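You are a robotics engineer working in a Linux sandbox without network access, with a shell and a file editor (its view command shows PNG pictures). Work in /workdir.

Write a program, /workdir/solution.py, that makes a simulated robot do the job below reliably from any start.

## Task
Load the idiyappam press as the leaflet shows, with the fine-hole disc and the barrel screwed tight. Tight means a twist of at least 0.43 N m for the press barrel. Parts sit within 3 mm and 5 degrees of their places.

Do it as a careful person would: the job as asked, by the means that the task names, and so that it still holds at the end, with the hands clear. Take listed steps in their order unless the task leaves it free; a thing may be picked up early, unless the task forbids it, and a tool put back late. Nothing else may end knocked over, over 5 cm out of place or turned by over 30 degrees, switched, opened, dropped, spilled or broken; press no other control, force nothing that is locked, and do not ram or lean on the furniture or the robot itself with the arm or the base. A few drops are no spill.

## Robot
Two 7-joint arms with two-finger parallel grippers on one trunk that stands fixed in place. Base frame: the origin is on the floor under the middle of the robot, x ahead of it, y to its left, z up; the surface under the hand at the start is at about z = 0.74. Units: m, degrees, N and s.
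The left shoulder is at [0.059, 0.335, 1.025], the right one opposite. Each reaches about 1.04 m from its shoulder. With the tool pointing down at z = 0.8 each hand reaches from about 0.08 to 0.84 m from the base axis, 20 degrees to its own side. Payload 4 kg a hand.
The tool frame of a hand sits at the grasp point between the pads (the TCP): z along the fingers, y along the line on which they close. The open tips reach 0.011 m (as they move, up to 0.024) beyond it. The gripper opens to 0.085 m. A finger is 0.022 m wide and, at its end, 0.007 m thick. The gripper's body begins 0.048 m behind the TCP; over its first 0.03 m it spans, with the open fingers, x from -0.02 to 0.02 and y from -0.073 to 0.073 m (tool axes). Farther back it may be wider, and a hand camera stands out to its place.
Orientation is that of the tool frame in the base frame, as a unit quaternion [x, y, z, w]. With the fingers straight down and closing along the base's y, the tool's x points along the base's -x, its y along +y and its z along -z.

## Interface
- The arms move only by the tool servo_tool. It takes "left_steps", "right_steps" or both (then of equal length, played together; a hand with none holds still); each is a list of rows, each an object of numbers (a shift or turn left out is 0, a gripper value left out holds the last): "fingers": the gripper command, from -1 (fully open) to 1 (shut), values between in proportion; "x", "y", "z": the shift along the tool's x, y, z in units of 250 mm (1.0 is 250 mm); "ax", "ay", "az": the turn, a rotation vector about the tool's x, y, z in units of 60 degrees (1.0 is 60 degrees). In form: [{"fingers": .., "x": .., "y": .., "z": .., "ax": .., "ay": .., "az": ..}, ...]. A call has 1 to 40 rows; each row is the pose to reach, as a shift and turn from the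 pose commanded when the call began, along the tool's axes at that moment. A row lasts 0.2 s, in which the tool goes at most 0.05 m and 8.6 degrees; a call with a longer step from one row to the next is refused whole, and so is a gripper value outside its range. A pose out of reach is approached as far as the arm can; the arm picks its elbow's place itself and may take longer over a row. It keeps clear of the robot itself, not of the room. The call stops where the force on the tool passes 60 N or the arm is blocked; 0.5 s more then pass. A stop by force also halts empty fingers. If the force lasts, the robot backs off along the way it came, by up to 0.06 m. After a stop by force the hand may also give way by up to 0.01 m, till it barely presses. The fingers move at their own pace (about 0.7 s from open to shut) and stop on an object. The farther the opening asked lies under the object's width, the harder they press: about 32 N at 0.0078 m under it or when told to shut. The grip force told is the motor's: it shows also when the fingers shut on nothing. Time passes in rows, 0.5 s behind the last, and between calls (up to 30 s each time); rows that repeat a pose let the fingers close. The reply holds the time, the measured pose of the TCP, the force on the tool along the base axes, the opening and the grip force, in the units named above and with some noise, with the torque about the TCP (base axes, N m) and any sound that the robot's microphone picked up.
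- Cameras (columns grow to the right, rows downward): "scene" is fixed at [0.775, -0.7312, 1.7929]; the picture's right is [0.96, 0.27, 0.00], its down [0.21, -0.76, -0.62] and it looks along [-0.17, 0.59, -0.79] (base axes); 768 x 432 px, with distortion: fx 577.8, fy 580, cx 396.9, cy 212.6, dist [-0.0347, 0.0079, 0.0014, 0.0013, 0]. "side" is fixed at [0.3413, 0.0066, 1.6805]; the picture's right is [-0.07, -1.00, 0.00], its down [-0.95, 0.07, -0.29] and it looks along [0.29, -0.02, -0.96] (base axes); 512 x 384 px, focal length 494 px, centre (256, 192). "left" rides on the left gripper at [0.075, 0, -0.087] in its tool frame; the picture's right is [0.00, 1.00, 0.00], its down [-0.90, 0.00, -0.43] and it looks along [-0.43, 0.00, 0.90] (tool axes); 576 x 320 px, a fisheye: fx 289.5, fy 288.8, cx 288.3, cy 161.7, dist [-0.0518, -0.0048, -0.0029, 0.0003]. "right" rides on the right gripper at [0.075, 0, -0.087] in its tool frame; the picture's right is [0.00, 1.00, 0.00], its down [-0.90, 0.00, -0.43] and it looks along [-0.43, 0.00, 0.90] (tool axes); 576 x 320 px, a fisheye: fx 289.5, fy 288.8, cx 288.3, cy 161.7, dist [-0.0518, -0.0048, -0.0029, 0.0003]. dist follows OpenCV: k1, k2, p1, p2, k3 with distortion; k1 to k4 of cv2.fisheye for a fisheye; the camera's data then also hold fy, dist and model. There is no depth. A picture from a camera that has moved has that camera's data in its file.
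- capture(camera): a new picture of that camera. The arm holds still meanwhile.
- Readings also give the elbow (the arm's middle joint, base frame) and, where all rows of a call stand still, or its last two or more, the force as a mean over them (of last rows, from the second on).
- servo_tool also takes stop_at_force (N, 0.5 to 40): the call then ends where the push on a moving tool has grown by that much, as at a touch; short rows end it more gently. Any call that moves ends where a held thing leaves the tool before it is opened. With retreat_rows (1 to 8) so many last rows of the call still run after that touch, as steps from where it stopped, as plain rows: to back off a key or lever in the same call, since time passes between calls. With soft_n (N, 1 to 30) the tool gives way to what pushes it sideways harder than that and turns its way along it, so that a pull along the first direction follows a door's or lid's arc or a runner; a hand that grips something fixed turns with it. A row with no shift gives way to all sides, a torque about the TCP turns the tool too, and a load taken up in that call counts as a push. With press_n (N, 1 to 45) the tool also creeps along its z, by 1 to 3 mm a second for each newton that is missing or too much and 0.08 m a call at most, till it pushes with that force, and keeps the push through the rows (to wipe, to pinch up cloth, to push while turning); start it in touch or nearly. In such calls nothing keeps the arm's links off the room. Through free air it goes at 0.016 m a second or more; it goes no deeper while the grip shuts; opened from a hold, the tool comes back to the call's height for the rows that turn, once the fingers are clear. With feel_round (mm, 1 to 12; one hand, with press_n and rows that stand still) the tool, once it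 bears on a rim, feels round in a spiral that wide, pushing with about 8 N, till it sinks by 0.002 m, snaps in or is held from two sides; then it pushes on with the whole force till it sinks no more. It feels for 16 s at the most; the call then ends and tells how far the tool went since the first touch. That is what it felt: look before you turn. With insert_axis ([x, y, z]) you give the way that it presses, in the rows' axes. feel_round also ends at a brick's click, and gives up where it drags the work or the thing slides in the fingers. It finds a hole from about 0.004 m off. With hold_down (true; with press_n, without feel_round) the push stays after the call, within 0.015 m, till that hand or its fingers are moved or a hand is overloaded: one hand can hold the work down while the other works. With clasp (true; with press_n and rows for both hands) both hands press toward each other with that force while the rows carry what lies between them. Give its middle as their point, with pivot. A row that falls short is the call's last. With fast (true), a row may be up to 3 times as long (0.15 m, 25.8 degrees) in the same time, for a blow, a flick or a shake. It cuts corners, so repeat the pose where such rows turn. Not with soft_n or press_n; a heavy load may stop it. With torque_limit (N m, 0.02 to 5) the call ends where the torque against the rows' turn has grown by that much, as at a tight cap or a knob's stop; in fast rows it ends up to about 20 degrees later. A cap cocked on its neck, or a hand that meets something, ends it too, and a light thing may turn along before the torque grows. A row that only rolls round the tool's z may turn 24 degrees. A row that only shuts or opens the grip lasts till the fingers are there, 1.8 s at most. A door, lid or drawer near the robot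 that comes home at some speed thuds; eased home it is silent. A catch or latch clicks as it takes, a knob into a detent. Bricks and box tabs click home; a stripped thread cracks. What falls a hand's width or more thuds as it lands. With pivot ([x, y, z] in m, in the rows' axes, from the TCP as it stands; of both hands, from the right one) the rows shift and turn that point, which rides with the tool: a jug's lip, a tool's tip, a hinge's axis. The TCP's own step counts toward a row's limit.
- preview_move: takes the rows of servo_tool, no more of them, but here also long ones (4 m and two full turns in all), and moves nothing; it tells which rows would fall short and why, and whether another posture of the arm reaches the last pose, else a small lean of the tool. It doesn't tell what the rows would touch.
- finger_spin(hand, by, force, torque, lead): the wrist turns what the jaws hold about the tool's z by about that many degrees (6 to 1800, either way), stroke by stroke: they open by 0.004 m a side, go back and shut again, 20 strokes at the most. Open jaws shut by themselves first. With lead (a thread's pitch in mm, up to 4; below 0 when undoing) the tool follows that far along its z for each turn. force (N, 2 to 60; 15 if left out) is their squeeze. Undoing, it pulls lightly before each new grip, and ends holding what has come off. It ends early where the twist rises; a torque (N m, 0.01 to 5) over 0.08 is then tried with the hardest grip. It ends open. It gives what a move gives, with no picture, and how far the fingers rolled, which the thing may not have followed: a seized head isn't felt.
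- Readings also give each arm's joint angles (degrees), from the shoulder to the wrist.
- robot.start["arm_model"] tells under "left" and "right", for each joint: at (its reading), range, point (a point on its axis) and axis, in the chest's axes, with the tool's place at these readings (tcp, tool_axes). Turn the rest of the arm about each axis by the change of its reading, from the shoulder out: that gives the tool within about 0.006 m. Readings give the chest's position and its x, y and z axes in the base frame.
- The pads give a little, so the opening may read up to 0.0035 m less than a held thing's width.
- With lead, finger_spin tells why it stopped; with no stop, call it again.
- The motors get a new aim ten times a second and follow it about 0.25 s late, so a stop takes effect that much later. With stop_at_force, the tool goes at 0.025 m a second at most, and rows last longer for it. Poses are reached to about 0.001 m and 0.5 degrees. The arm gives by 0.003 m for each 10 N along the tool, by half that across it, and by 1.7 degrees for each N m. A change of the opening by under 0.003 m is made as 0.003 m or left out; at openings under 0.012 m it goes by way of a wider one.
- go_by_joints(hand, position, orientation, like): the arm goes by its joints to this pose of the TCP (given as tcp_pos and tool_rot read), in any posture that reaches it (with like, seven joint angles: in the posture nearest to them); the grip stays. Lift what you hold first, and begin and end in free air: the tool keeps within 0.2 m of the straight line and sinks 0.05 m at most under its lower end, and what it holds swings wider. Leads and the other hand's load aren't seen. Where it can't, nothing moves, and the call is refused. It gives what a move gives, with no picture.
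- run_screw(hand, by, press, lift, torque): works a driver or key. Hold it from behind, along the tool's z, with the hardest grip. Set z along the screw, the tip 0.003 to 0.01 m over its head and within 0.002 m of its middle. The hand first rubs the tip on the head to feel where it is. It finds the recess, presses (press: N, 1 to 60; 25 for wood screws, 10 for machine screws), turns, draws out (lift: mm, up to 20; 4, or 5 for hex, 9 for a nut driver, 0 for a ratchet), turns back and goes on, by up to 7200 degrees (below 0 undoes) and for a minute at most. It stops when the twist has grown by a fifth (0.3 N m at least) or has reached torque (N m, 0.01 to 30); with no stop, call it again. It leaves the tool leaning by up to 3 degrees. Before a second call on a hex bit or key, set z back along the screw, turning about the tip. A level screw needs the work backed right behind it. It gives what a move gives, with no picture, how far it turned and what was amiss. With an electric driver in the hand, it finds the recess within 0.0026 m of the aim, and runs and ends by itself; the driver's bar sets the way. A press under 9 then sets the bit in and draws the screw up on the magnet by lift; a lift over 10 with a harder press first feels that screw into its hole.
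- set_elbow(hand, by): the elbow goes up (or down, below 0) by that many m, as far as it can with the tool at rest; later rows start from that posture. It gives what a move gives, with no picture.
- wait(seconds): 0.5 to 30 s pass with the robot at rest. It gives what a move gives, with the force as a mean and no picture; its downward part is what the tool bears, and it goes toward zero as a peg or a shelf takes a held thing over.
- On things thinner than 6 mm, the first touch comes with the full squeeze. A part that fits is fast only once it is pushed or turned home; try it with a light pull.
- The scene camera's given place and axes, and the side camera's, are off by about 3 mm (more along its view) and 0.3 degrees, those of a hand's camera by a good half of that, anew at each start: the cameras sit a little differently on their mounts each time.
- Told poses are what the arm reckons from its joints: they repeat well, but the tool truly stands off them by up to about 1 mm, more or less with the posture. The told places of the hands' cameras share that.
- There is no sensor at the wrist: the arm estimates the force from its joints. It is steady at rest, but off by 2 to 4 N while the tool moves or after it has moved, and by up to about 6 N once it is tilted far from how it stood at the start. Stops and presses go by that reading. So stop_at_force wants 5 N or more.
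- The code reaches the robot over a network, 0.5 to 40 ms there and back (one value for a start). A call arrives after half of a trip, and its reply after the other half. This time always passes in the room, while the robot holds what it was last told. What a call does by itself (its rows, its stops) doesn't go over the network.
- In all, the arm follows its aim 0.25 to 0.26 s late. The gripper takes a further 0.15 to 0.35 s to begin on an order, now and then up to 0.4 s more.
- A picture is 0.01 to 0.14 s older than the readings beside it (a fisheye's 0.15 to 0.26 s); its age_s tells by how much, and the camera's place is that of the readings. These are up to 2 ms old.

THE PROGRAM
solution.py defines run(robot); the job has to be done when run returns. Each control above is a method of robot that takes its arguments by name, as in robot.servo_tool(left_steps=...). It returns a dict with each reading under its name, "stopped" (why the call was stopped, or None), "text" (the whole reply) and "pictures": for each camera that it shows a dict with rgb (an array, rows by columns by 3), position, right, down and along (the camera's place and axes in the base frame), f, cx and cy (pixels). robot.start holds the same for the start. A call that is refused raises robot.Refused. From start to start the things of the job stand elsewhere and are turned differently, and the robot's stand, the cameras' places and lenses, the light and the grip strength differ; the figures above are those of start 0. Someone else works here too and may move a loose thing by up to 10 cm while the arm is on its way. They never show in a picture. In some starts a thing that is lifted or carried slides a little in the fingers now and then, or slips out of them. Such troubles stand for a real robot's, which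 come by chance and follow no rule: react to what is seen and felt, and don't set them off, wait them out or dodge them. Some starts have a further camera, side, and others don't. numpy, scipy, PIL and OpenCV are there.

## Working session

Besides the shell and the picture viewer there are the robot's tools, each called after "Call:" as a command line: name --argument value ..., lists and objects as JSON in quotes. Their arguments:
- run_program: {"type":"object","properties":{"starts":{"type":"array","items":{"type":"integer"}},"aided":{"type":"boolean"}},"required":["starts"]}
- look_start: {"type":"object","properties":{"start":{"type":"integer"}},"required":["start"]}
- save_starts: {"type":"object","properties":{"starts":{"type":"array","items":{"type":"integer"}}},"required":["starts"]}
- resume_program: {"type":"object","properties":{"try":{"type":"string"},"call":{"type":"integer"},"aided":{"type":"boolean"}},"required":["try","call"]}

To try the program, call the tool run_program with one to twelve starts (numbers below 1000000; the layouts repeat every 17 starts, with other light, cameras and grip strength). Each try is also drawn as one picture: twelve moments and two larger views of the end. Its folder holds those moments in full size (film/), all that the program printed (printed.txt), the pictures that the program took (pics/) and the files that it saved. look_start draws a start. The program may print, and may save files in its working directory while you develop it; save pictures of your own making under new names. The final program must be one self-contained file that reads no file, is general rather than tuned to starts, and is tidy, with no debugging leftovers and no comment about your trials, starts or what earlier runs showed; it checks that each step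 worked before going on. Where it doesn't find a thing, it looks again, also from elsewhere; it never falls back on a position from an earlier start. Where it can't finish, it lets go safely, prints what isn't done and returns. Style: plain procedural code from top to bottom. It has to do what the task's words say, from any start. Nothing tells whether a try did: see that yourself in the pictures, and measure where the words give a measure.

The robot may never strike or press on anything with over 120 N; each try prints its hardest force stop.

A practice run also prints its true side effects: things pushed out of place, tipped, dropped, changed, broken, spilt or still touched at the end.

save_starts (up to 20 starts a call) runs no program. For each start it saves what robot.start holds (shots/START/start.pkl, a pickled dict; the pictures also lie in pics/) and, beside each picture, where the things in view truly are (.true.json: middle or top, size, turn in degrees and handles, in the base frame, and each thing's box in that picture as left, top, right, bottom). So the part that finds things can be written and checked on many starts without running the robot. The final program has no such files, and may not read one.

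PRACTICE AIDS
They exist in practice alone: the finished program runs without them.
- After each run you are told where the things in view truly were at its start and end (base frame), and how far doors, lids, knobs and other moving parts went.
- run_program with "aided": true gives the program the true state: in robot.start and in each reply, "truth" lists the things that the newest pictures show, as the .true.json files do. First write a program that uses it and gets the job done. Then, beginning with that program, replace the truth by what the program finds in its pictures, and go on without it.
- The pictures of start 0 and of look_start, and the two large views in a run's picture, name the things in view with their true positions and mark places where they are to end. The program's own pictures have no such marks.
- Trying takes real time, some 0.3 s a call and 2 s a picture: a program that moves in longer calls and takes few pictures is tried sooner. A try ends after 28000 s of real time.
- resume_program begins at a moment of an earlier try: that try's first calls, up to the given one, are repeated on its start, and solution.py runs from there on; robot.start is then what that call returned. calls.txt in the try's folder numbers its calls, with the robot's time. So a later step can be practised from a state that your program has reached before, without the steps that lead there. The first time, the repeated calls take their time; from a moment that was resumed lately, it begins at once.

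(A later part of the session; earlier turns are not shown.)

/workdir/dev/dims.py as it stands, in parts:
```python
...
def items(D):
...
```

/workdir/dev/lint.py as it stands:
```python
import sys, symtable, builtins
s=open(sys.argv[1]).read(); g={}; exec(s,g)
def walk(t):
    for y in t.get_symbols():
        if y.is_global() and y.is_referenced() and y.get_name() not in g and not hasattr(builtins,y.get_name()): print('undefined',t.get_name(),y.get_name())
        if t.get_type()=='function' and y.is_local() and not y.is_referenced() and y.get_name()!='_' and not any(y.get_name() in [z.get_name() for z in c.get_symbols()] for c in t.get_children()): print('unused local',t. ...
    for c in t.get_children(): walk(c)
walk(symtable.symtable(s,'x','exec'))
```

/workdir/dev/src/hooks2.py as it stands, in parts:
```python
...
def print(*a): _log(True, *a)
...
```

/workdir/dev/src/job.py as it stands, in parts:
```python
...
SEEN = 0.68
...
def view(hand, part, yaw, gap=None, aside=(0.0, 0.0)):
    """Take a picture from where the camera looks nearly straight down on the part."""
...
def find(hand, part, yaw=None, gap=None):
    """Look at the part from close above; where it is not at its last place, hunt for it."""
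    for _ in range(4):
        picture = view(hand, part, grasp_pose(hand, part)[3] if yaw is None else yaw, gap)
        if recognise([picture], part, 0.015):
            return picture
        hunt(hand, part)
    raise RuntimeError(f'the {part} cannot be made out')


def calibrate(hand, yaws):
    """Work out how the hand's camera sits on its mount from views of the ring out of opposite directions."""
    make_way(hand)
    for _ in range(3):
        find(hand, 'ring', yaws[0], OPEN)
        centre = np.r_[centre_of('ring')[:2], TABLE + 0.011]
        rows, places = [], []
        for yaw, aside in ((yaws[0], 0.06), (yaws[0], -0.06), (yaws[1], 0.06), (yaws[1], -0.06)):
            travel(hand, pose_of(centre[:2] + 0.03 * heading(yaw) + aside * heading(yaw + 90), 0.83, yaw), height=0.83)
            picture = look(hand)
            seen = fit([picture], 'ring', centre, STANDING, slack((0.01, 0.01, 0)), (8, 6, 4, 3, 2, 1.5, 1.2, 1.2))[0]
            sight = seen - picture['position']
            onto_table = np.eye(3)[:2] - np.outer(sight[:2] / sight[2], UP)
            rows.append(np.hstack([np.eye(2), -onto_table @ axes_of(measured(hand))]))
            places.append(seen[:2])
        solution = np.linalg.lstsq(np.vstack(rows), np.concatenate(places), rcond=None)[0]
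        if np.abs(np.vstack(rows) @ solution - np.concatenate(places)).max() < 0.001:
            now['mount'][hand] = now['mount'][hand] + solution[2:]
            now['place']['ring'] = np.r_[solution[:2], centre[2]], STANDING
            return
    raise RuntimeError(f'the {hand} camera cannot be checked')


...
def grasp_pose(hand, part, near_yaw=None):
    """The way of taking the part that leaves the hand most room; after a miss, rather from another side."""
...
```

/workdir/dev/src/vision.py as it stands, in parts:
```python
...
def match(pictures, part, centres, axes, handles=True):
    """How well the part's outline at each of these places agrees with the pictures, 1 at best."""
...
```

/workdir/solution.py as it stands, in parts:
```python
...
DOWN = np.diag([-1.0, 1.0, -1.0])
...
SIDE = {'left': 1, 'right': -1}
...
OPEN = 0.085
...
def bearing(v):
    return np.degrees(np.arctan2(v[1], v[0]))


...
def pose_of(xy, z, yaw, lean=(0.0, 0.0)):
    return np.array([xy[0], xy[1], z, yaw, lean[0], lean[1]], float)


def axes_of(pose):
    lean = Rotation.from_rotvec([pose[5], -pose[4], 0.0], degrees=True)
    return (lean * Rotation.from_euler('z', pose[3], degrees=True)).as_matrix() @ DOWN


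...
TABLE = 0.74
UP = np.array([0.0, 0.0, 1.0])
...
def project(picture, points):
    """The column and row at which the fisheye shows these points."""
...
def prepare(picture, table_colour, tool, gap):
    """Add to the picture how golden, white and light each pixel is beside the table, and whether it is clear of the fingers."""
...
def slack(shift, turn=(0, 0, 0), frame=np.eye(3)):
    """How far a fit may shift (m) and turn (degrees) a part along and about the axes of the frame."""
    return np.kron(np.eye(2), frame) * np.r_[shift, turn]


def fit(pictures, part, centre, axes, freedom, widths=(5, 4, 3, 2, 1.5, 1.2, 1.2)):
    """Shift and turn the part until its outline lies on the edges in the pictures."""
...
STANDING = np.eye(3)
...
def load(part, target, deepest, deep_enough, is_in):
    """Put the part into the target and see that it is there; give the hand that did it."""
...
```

View /workdir/dev/s229.png

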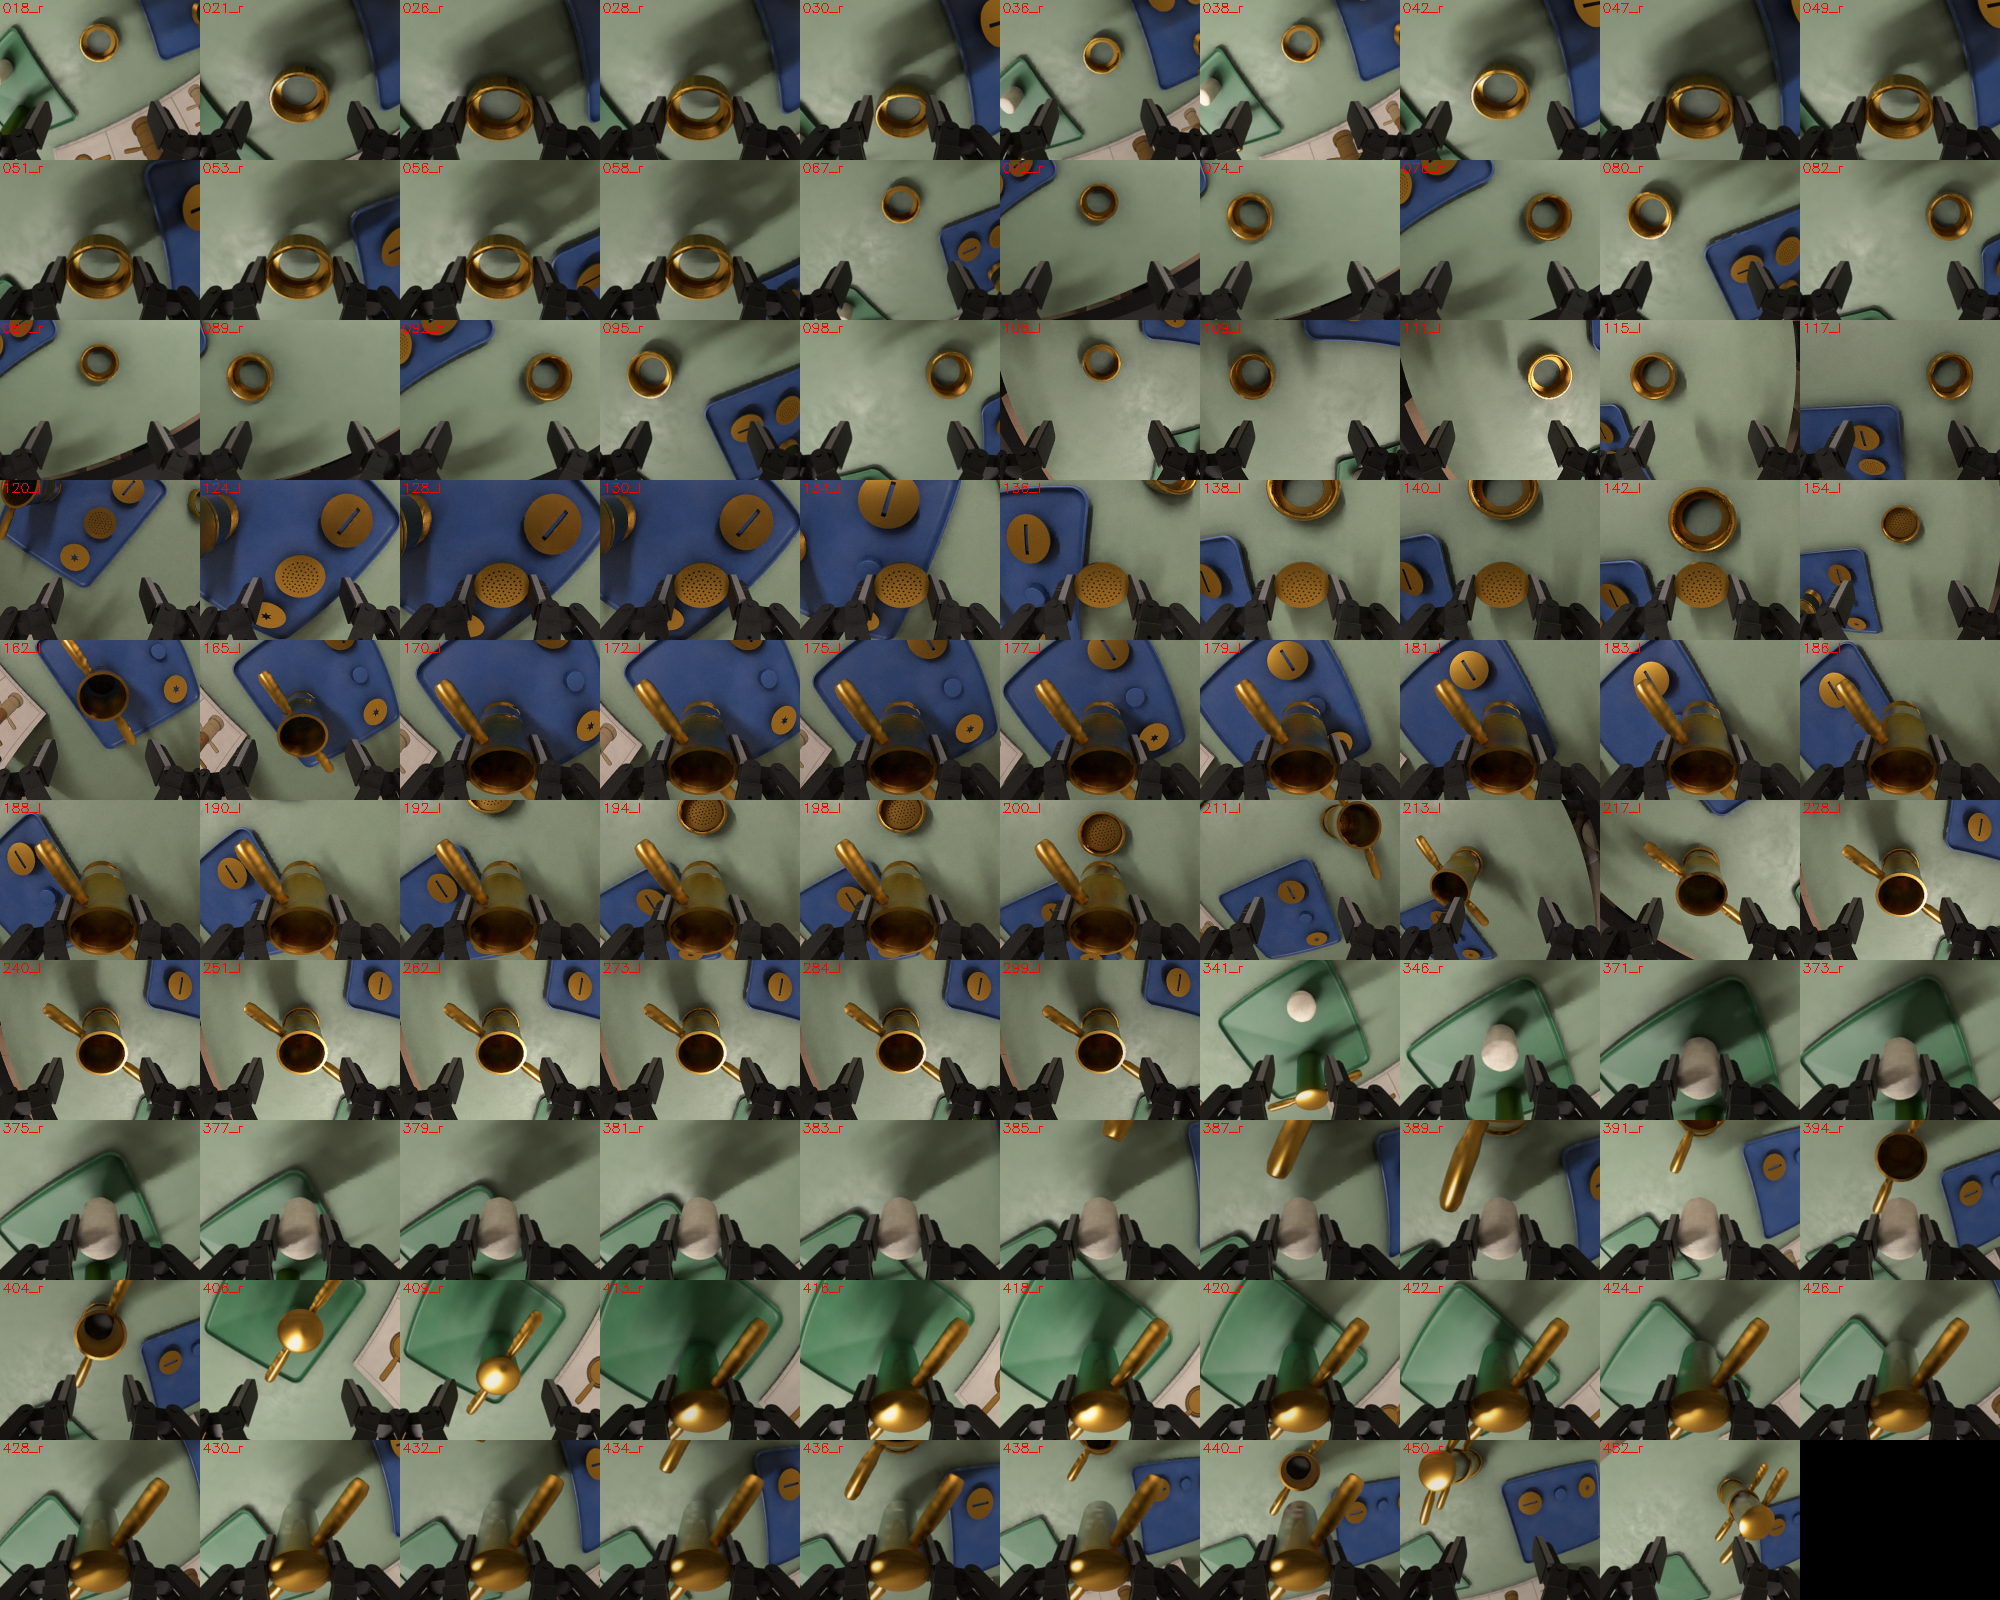

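View /workdir/dev/s232.png

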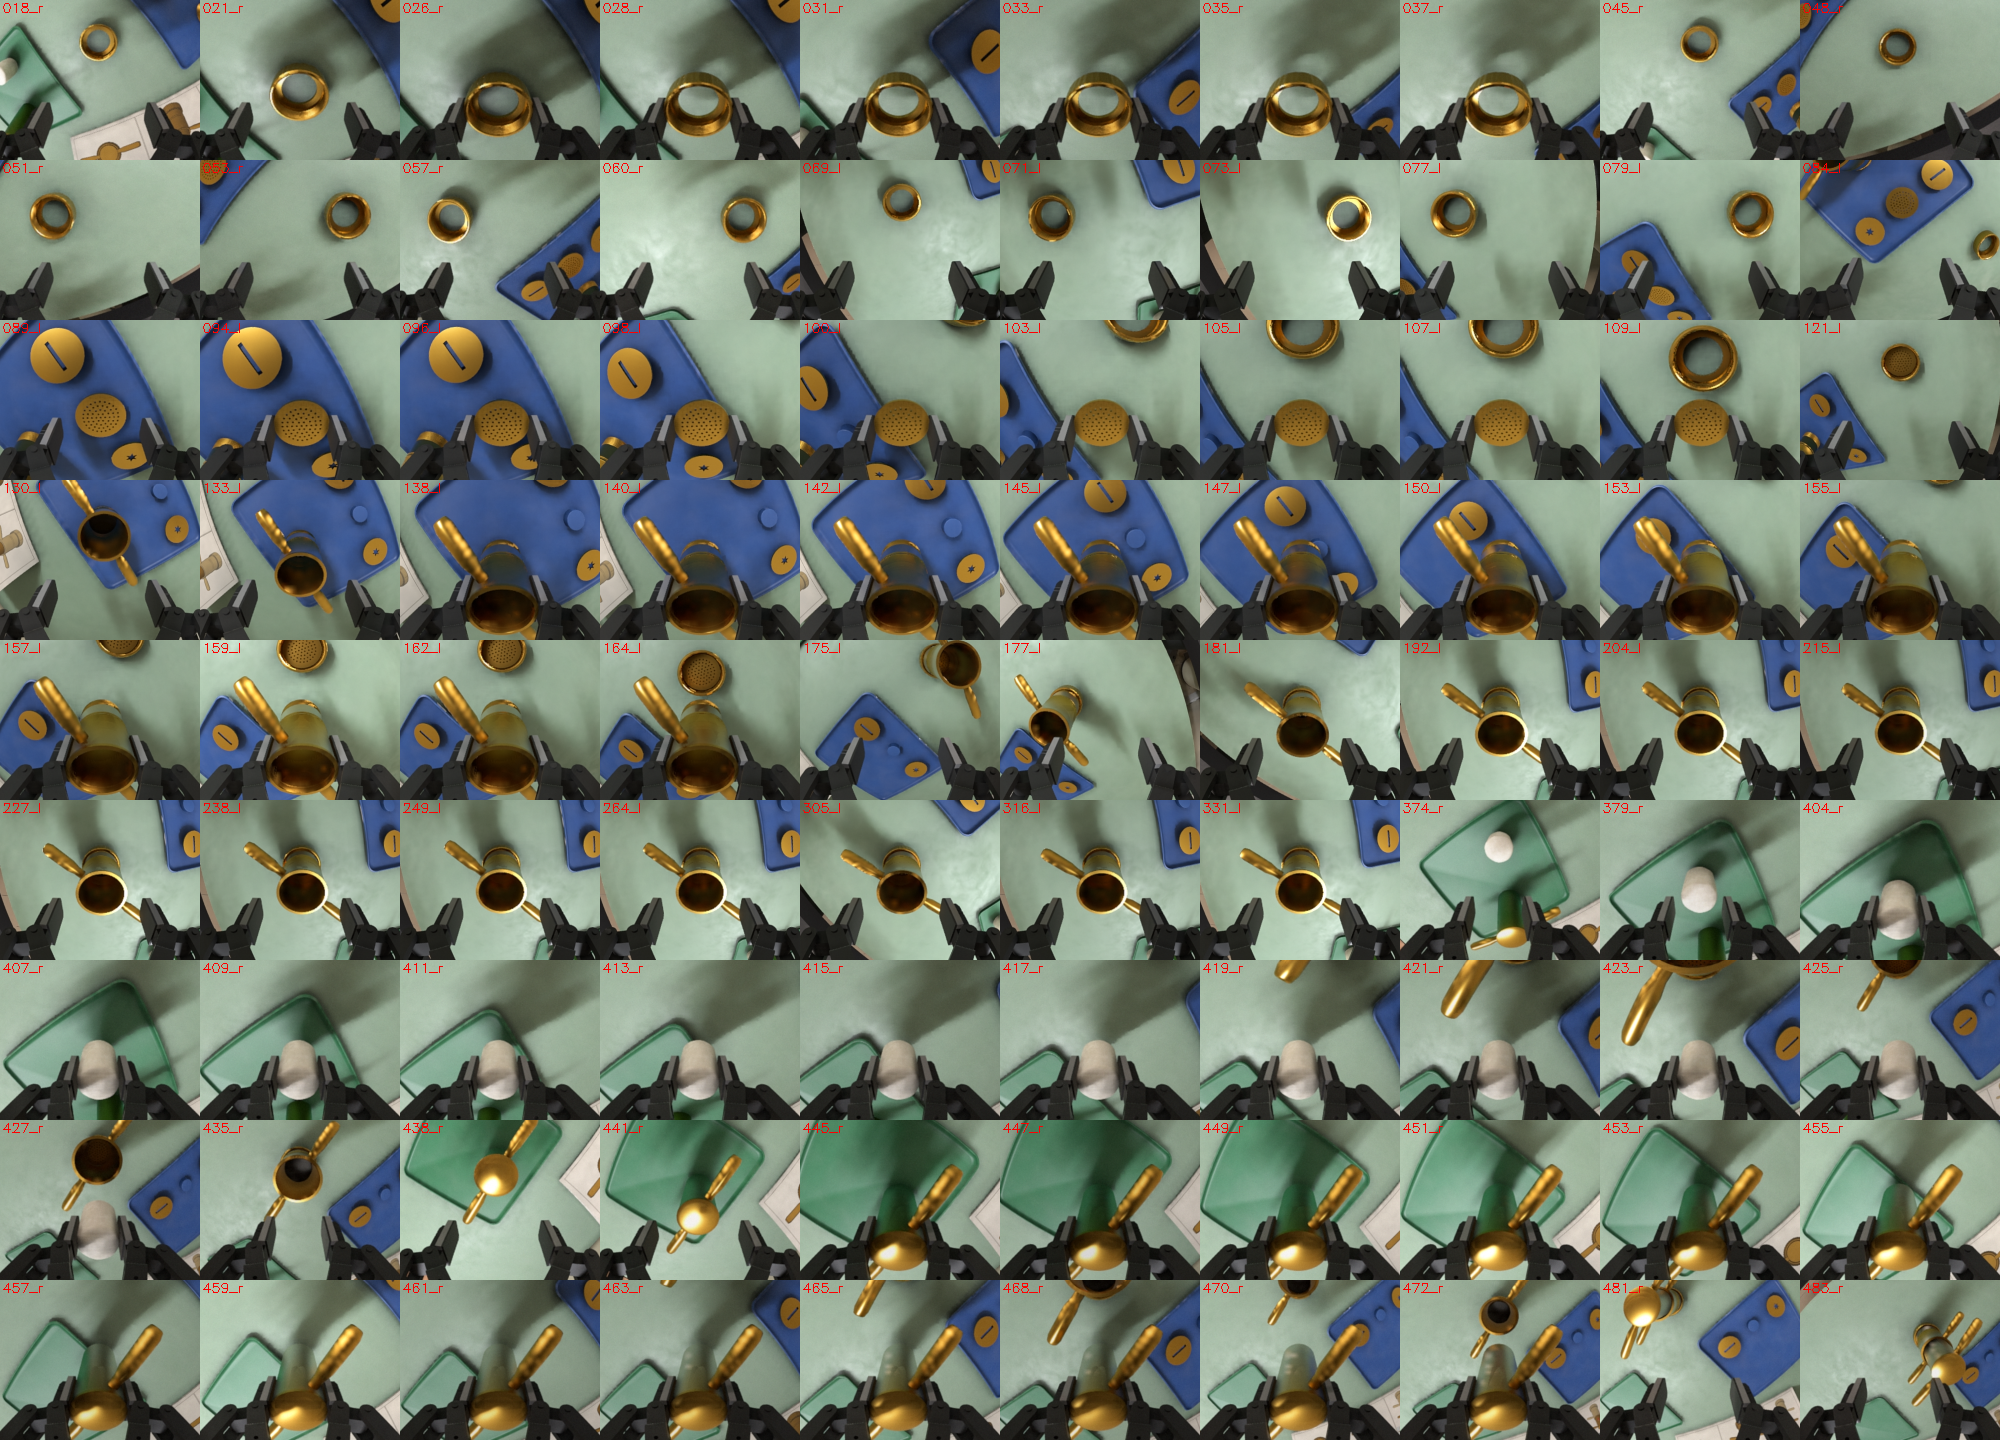

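```bash
cd /workdir; cat runs/076_start229/pics/074_right.json; echo; cat > dev/t_cal.py <<'E'
import glob,json,os,cv2,numpy as np,sys
exec(open('/workdir/solution.py').read())
np.set_printoptions(suppress=True,precision=2,linewidth=200)
def load_pic(f):
    j=json.load(open(f)); p={k:(np.array(v,float) if isinstance(v,list) else v) for k,v in j.items()}
    p['rgb']=cv2.imread(f[:-4]+'png')[:,:,::-1]
    p['axes']=np.array([p['right'],p['down'],p['along']]).T
    C=np.array([[0,1,0],[-0.9,0,-0.43],[-0.43,0,0.9]]).T; C/=np.linalg.norm(C,axis=0)
    R=p['axes']@C.T
    tcp=p['position']-R@[0.075,0,-0.087]
    p['tool']=pose_of(tcp,tcp[2],bearing((R@DOWN)[:2,0])); return p
for d in sorted(glob.glob('/workdir/runs/076_start*')+glob.glob('/workdir/runs/069_start*')):
    out=[]
    for hand in ('right','left'):
        ps=[load_pic(f) for f in sorted(glob.glob(d+'/pics/*_%s.json'%hand)) if 0<int(os.path.basename(f)[:3])<160]
        p=ps[0]; strip=np.stack(np.meshgrid(np.linspace(0.42,0.47,8),np.linspace(-0.1,0.2,30)*SIDE[hand],[TABLE]),-1)
        u,v=(w.round().astype(int).ravel() for w in project(p,strip)); T=np.median(p['rgb'][v.clip(0,319),u.clip(0,575)],0)
        low=[p for p in ps if abs(p['tool'][2]-0.83)<0.003 and p['tool'][0]<0.54 and abs(p['tool'][1])<0.13]
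        for k in range(0,len(low)-3,4):
            g=low[k:k+4]; centre=np.r_[np.mean([p['tool'][:2] for p in g],0),TABLE+0.011]
            rows,places=[],[]
            for p in g:
                prepare(p,T,p['tool'],OPEN)
                seen=fit([p],'ring',centre,STANDING,slack((0.01,0.01,0)),(8,6,4,3,2,1.5,1.2,1.2))[0]
                sight=seen-p['position']; onto=np.eye(3)[:2]-np.outer(sight[:2]/sight[2],UP)
                rows.append(np.hstack([np.eye(2),-onto@axes_of(p['tool'])])); places.append(seen[:2])
            s=np.linalg.lstsq(np.vstack(rows),np.concatenate(places),rcond=None)[0]
            out.append('%s res %.2f mount %s start %s'%(hand[0],1e3*np.abs(np.vstack(rows)@s-np.concatenate(places)).max(),s[2:]*1e3,(np.array(places)-centre[:2]).round(4)[np.argmax(np.linalg.norm(np.array(places)-centre[:2],axis=1))]*1e3))
    print(d[-3:],' | '.join(out))
E
python dev/t_cal.py
python - <<'E'
import glob,cv2,numpy as np,os
rows=[]
for run,lo,hi in (('235',78,112),('230',17,42)):
    fs=[f for f in sorted(glob.glob('/workdir/runs/076_start%s/pics/*_left.png'%run)) if lo<=int(os.path.basename(f)[:3])<=hi][:10]
    ims=[]
    for f in fs:
        im=cv2.resize(cv2.imread(f)[:,88:488],(200,160),interpolation=cv2.INTER_AREA); cv2.putText(im,run+' '+os.path.basename(f)[:5],(2,12),0,0.45,(0,0,255),1); ims.append(im)
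    while len(ims)<10: ims.append(np.zeros((160,200,3),np.uint8))
    rows.append(np.hstack(ims))
cv2.imwrite('/workdir/dev/tmp.png',np.vstack(rows))
E
```

```text
{"position": [0.4601, -0.0759, 0.9191], "right": [-0.5004, -0.8657, -0.0032], "down": [-0.7828, 0.451, 0.4287], "along": [-0.3697, 0.217, -0.9035], "f": 289.5, "cx": 288.3, "cy": 161.7, "fy": 288.8, "dist": [-0.0518, -0.0048, -0.0029, 0.0003], "model": "fisheye", "age_s": 0.224}
212 r res 0.82 mount [1.84 0.11 1.46] start [ 4.6 -2.2] | l res 0.61 mount [ 0.21  0.8  -0.13] start [ 2.3 -0.8]
213 r res 0.27 mount [ 0.59  0.63 -0.27] start [ 0.5 -3. ] | l res 0.70 mount [-2.7   1.46  1.29] start [ 2.5 -7.1]
214 r res 0.32 mount [ 1.   -0.07  0.34] start [ 2.6 -1.4] | l res 0.83 mount [-2.25 -0.2   3.01] start [-3.5 -5.3]
215 r res 0.31 mount [-1.59 -0.05  4.68] start [0.2 3.4] | l res 0.66 mount [-0.85  1.6   1.67] start [ 3.2 -1.6]
216 r res 0.30 mount [ 0.96  1.31 -1.24] start [ 0.4 -3.6] | l res 0.42 mount [ 0.85  0.13 -1.09] start [0.9 2.2]
217 r res 0.37 mount [ 0.04 -0.73  1.29] start [1.9 2.1] | l res 0.66 mount [-0.14  0.7  -1.23] start [ 0.9 -1.5]
218 r res 0.24 mount [0.69 1.01 0.24] start [ 0.5 -2.6] | l res 0.28 mount [0.93 1.7  1.86] start [4.9 1.6]
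219 r res 0.49 mount [-1.1   0.25  2.94] start [0.1 1.9] | l res 0.47 mount [ 2.12 -0.71 -2.61] start [-2.4  2.9]
220 r res 0.33 mount [-1.17 -0.46  3.72] start [0.  2.5] | l res 0.87 mount [-1.02 -0.25  4.9 ] start [-3.9 -1.7]
221 r res 0.33 mount [-0.46 -0.63  2.8 ] start [-1.1 -1.5] | l res 0.80 mount [-1.92 -1.47 -0.3 ] start [-4.1 -4.6]
222 r res 0.31 mount [-2.66  0.54  1.63] start [-4.6  1.4] | l res 0.49 mount [ 1.16 -0.07 -1.66] start [-0.9  2.1]
223 r res 0.62 mount [ 0.57 -0.31  3.7 ] start [-2.9  0.5] | l res 0.41 mount [ 1.32 -0.07 -0.45] start [0.3 2.1]
224 r res 0.50 mount [ 0.43 -0.04 -1.39] start [-0.6  1.4] | l res 0.41 mount [-0.26  0.63  1.  ] start [ 1.2 -1.6]
225 r res 0.51 mount [-0.12 -0.35  3.82] start [3.5 1.8] | l res 0.65 mount [ 2.65 -0.67 -1.66] start [-0.2  5.3]
226 r res 0.45 mount [-0.41 -0.2  -0.73] start [-1.1  1.2] | l res 0.44 mount [ 2.57 -0.12 -1.04] start [-0.6  3.7]
227 r res 0.31 mount [ 0.94 -0.14 -0.64] start [ 1.8 -1. ] | l res 0.46 mount [-0.89 -1.39  0.68] start [-2.6 -2.1]
228 r res 0.10 mount [ 0.73  0.61 -0.62] start [ 0.2 -1.4] | l res 0.77 mount [-0.78 -0.13 -0.1 ] start [-2.8 -3.1]
229 r res 1.01 mount [-1.39  0.48  5.23] start [0.9 3.1] | r res 0.54 mount [-1.65  0.29  4.69] start [0.4 3.2] | l res 0.39 mount [-0.2  -0.83 -0.87] start [-1.6 -0.1]
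230 r res 0.71 mount [-0.32 -0.87  2.93] start [2.4 2.8] | l res 0.35 mount [ 0.32  0.3  -1.38] start [ 0.1 -1.6]
231 r res 0.46 mount [-0.9  -0.45  4.22] start [1.7 1.4] | l res 0.39 mount [ 0.99  1.11 -0.61] start [ 2.2 -0.6]
232 r res 0.19 mount [ 2.58  1.72 -1.18] start [ 2.1 -5.7] | l res 0.47 mount [-0.41 -0.47  0.02] start [-2.7 -2.6]
233 r res 0.64 mount [ 0.96 -0.11 -1.9 ] start [ 1.8 -1.2] | l res 0.79 mount [ 1.21  0.01 -0.94] start [ 1.  -1.6]
234 r res 0.46 mount [-0.87  0.93  1.84] start [-3.3 -1.2] | l res 0.54 mount [-0.13 -0.67 -0.28] start [-2.2 -2.6]
235 r res 0.21 mount [ 0.8  -0.28  0.25] start [ 2. -0.] | l res 0.24 mount [ 0.28 -0.09 -0.49] start [-1.6 -0.6]
```

View /workdir/dev/tmp.png

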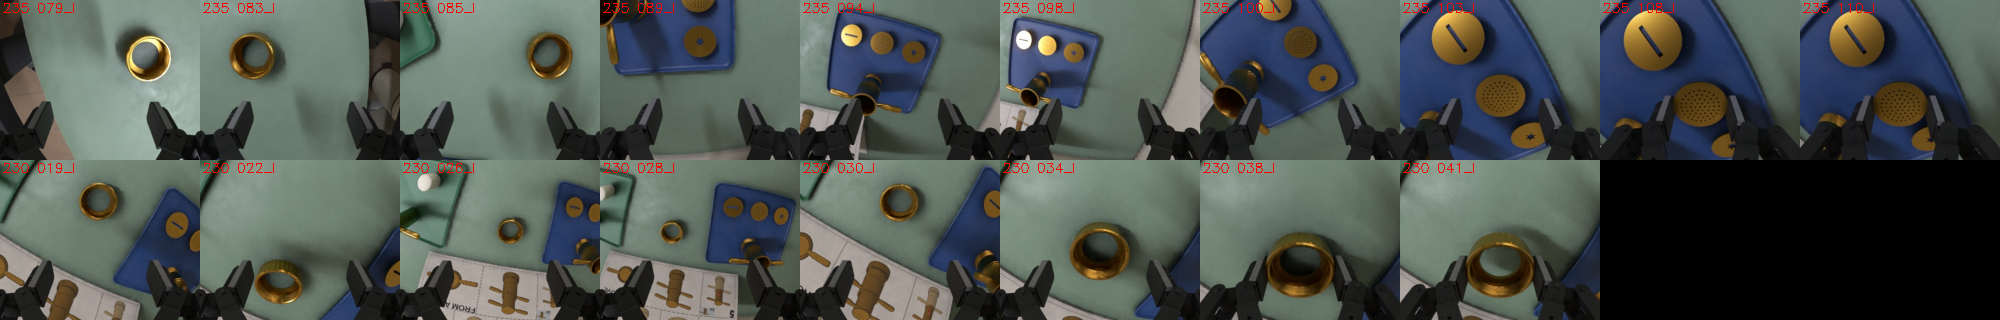

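```bash
cd /workdir; python - <<'E'
import glob,re,collections,numpy as np
S=collections.defaultdict(list);U=collections.defaultdict(list)
fs=[f for r in ('065','066','067','068','070','071','072') for f in glob.glob('runs/%s_*/full.txt'%r)]
print(len(fs), collections.Counter(f[5:8] for f in fs))
H=collections.defaultdict(list)
for f in fs:
    if f[5:8] not in ('071','072'): continue
    for l in open(f):
        m=re.match(r'(UN)?SEEN \d+ (\w+) ([\d.]+) .* m (-?[\d.]+) (\S+)',l)
        if m:
            key=(m[2],m[3],m[5].split('<')[0])
            (U if m[1] else S)[key].append((float(m[4]),f[14:18]))
        m=re.match(r'HELD \d+ (\w+) (\w+) .* m (-?[\d.]+)',l)
        if m: H[m[1]].append(float(m[3]))
for k in sorted(set(S)|set(U)):
    v=np.array([s for s,_ in S[k]]) if S[k] else np.zeros(1)
    print(k,len(S[k]),'min %.2f p10 %.2f med %.2f'%(v.min(),np.percentile(v,10),np.median(v)),'UNSEEN',U[k][:8])
for k,v in H.items(): print(k,len(v),np.percentile(v,[0,1,5,50]).round(2))
E
```

```text
68 Counter({'065': 12, '071': 12, '072': 12, '066': 10, '068': 8, '070': 8, '067': 6})
('barrel', '0.008', 'pick') 26 min 0.91 p10 0.93 med 0.94 UNSEEN []
('barrel', '0.008', 'stands_in') 23 min 0.74 p10 0.76 med 0.79 UNSEEN []
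('barrel', '0.015', 'find') 26 min 0.91 p10 0.92 med 0.94 UNSEEN []
('barrel', '0.14', 'hunt') 3 min 0.95 p10 0.95 med 0.95 UNSEEN []
('barrel', '0.45', 'survey') 24 min 0.74 p10 0.77 med 0.86 UNSEEN []
('disc', '0.008', 'pick') 30 min 1.00 p10 1.00 med 1.00 UNSEEN []
('disc', '0.015', 'find') 30 min 1.00 p10 1.00 med 1.00 UNSEEN [(0.97, '1080'), (0.9, '1080'), (1.0, '1102')]
('disc', '0.14', 'hunt') 10 min 0.99 p10 1.00 med 1.00 UNSEEN []
('disc', '0.45', 'survey') 24 min 1.00 p10 1.00 med 1.00 UNSEEN []
('dough', '0.008', 'pick') 23 min 0.98 p10 1.00 med 1.00 UNSEEN []
('dough', '0.015', 'find') 23 min 1.00 p10 1.00 med 1.00 UNSEEN []
('dough', '0.45', 'survey') 24 min 0.89 p10 0.91 med 0.96 UNSEEN []
('plunger', '0.008', 'pick') 29 min 0.92 p10 0.95 med 0.96 UNSEEN []
('plunger', '0.008', 'stands_in') 24 min 0.87 p10 0.88 med 0.91 UNSEEN []
('plunger', '0.015', 'find') 29 min 0.92 p10 0.94 med 0.95 UNSEEN []
('plunger', '0.14', 'hunt') 6 min 0.93 p10 0.94 med 0.95 UNSEEN []
('plunger', '0.45', 'survey') 24 min 0.75 p10 0.78 med 0.86 UNSEEN [(0.07, '1081'), (0.04, '1081')]
('press', '0.012', 'bring_over') 46 min 0.78 p10 0.89 med 0.94 UNSEEN [(0.61, '1086')]
('press', '0.015', 'find') 23 min 0.87 p10 0.89 med 0.91 UNSEEN []
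('press', '0.015', 'grip_barrel') 191 min 0.68 p10 0.89 med 0.95 UNSEEN [(0.31, '1080')]
('press', '0.07', 'bring_over') 0 min 0.00 p10 0.00 med 0.00 UNSEEN [(0.61, '1086')]
('press', '0.14', 'hunt') 1 min 0.89 p10 0.89 med 0.89 UNSEEN [(0.61, '1086')]
('press', '0.2', 'hunt') 1 min 0.73 p10 0.73 med 0.73 UNSEEN []
('ring', '0.008', 'pick') 43 min 0.92 p10 0.93 med 0.97 UNSEEN [(0.48, '1088'), (0.47, '1093'), (0.5, '1097'), (0.48, '1095')]
('ring', '0.012', 'bring_over') 47 min 0.91 p10 1.00 med 1.00 UNSEEN []
('ring', '0.015', 'disc_is_in') 29 min 0.87 p10 1.00 med 1.00 UNSEEN []
('ring', '0.015', 'find') 125 min 0.86 p10 0.95 med 1.00 UNSEEN [(-0.0, '1086'), (-0.06, '1096')]
('ring', '0.14', 'hunt') 18 min 0.99 p10 1.00 med 1.00 UNSEEN []
('ring', '0.45', 'survey') 24 min 0.93 p10 0.95 med 0.97 UNSEEN []
ring 172 [0.89 0.91 0.94 0.98]
disc 224 [1. 1. 1. 1.]
barrel 364 [0.72 0.79 0.82 0.89]
dough 226 [0.68 0.72 0.76 0.85]
plunger 330 [0.6  0.64 0.66 0.74]
```

```bash
cd /workdir; python - <<'E'
import glob,re,collections,numpy as np
S=collections.defaultdict(list);U=collections.defaultdict(list)
for f in sorted(glob.glob('runs/0[5-7]*/full.txt')):
    if int(f[5:8])<52: continue
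    for l in open(f):
        m=re.match(r'(UN)?SEEN \d+ (\w+) ([\d.]+) .* m (-?[\d.]+) (\S+)',l)
        if m and m[5].split('<')[0] in ('stands_in','survey','grip_barrel','bring_over'):
            key=(m[2],m[5].split('<')[0],'old' if int(f[5:8])<72 else 'new') if m[2]=='press' else (m[2],m[5].split('<')[0])
            (U if m[1] else S)[key].append((float(m[4]),f[5:8]+'_'+f.split('start')[1].split('/')[0]))
for k in sorted(S):
    v=np.sort([s for s,_ in S[k]])
    print(k,len(v),v[:6],'med %.2f'%np.median(v),'UNSEEN',len(U[k]),U[k][:8])
E
```

```text
('barrel', 'stands_in') 119 [0.71 0.72 0.72 0.73 0.73 0.73] med 0.77 UNSEEN 5 [(0.08, '065_1038'), (0.08, '065_1040'), (0.07, '065_1041'), (0.09, '065_1043'), (0.08, '065_1045')]
('barrel', 'survey') 170 [0.7  0.72 0.74 0.75 0.75 0.76] med 0.86 UNSEEN 0 []
('disc', 'survey') 170 [0.92 0.98 0.98 0.99 0.99 0.99] med 1.00 UNSEEN 0 []
('dough', 'survey') 170 [0.83 0.88 0.88 0.89 0.89 0.89] med 0.96 UNSEEN 0 []
('plunger', 'stands_in') 110 [0.82 0.84 0.84 0.84 0.85 0.85] med 0.90 UNSEEN 4 [(0.06, '070_1072'), (0.07, '070_1075'), (0.08, '070_1076'), (0.02, '070_1079')]
('plunger', 'survey') 170 [0.68 0.69 0.71 0.71 0.72 0.72] med 0.85 UNSEEN 4 [(0.02, '068_1067'), (0.07, '071_1081'), (0.04, '071_1081'), (-0.02, '073_1103')]
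('press', 'bring_over', 'new') 22 [0.87 0.9  0.9  0.93 0.93 0.93] med 0.95 UNSEEN 0 []
('press', 'bring_over', 'old') 206 [0.78 0.84 0.86 0.86 0.87 0.87] med 0.95 UNSEEN 8 [(0.07, '070_1075'), (0.07, '070_1075'), (0.41, '070_1077'), (0.41, '070_1077'), (0.41, '070_1078'), (0.41, '070_1078'), (0.61, '071_1086'), (0.61, '071_1086')]
('press', 'grip_barrel', 'new') 88 [0.85 0.85 0.86 0.87 0.88 0.91] med 0.96 UNSEEN 0 []
('press', 'grip_barrel', 'old') 844 [0.68 0.7  0.72 0.72 0.74 0.75] med 0.95 UNSEEN 2 [(0.3, '058_1023'), (0.31, '071_1080')]
('ring', 'bring_over') 326 [0.91 0.96 0.96 0.97 0.97 0.98] med 1.00 UNSEEN 6 [(0.42, '056_199'), (0.57, '056_199'), (0.01, '056_199'), (-0.01, '056_199'), (0.0, '066_1050'), (0.0, '066_1050')]
('ring', 'survey') 170 [0.82 0.83 0.9  0.93 0.93 0.93] med 0.97 UNSEEN 0 []
```

```bash
cd /workdir/dev/src
python - <<'E'
s=open('job.py').read()
def rep(a,b):
    global s
    assert s.count(a)==1,(a,s.count(a)); s=s.replace(a,b)
rep("""    for _ in range(4):
        picture = view(hand, part, grasp_pose(hand, part)[3] if yaw is None else yaw, gap)
""","""    for aside in (0.0, 0.0, 0.02, -0.02):
        picture = view(hand, part, grasp_pose(hand, part)[3] if yaw is None else yaw, gap, (0.0, aside))
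""")
rep("""    for _ in range(3):
        find(hand, 'ring', yaws[0], OPEN)""","""    for tolerance in (0.001, 0.0015, 0.0025):
        find(hand, 'ring', yaws[0], OPEN)""")
rep("np.concatenate(places)).max() < 0.001:","np.concatenate(places)).max() < tolerance:")
open('job.py','w').write(s)
E
diff job_076.py job.py; cp job.py job_077.py; cat motion.py vision.py job.py > /workdir/solution.py; cd /workdir; cp solution.py dev/final_077.py; python dev/lint.py solution.py | grep -v "unused local"; sed -n '/^def travel/,/^SWING_YAW/p' solution.py
```

```text
162,163c162,163
<     for _ in range(4):
<         picture = view(hand, part, grasp_pose(hand, part)[3] if yaw is None else yaw, gap)
---
>     for aside in (0.0, 0.0, 0.02, -0.02):
>         picture = view(hand, part, grasp_pose(hand, part)[3] if yaw is None else yaw, gap, (0.0, aside))
173c173
<     for _ in range(3):
---
>     for tolerance in (0.001, 0.0015, 0.0025):
186c186
<         if np.abs(np.vstack(rows) @ solution - np.concatenate(places)).max() < 0.001:
---
>         if np.abs(np.vstack(rows) @ solution - np.concatenate(places)).max() < tolerance:
def travel(hand, goal, gap=None, height=0.885):
    """Go up, across and down to the goal."""
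    start = now['aim'][hand]
    height = max([height] + [top_of(part) + 0.045 for part in now['place'] if top_of(part) > 0.87])
    height += 0.075 if now['held'] else 0
    if start[2] < height - 0.002:
        move(hand, in_reach(hand, pose_of(start, height, start[3])))
    tuck_elbow(hand)
    for _ in range(3):
        turn = goal[3] - now['aim'][hand][3]
        if abs(turn) > 60 and not np.any(now['aim'][hand][4:].round()):
            glide(hand, shifted(hand, dyaw=np.clip(turn, -120, 120)), spin=110)
            tuck_elbow(hand)
    if goal[2] < height:
        glide(hand, in_reach(hand, pose_of(goal, height, goal[3])), gap=gap)
    move(hand, in_reach(hand, goal), gap=gap)


def parked(hand):
    return pose_of((0.42, 0.32 * SIDE[hand]), 0.98, 30 * SIDE[hand])


def make_way(hand):
    """Take the other hand out of this one's way."""
    other = 'right' if hand == 'left' else 'left'
    if np.linalg.norm((now['aim'][other] - parked(other))[:3]) > 0.01:
        travel(other, parked(other))


def hand_for(part):
    y = centre_of(part)[1]
    hand = GRIP[part]['hand']
    if hand is None or y * SIDE[hand] < -0.12:
        hand = 'left' if y > 0 else 'right'
    make_way(hand)
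    return hand


# ---------------------------------------------------------------- picking and carrying

SWING_YAW = {'left': 50, 'right': -80}
```

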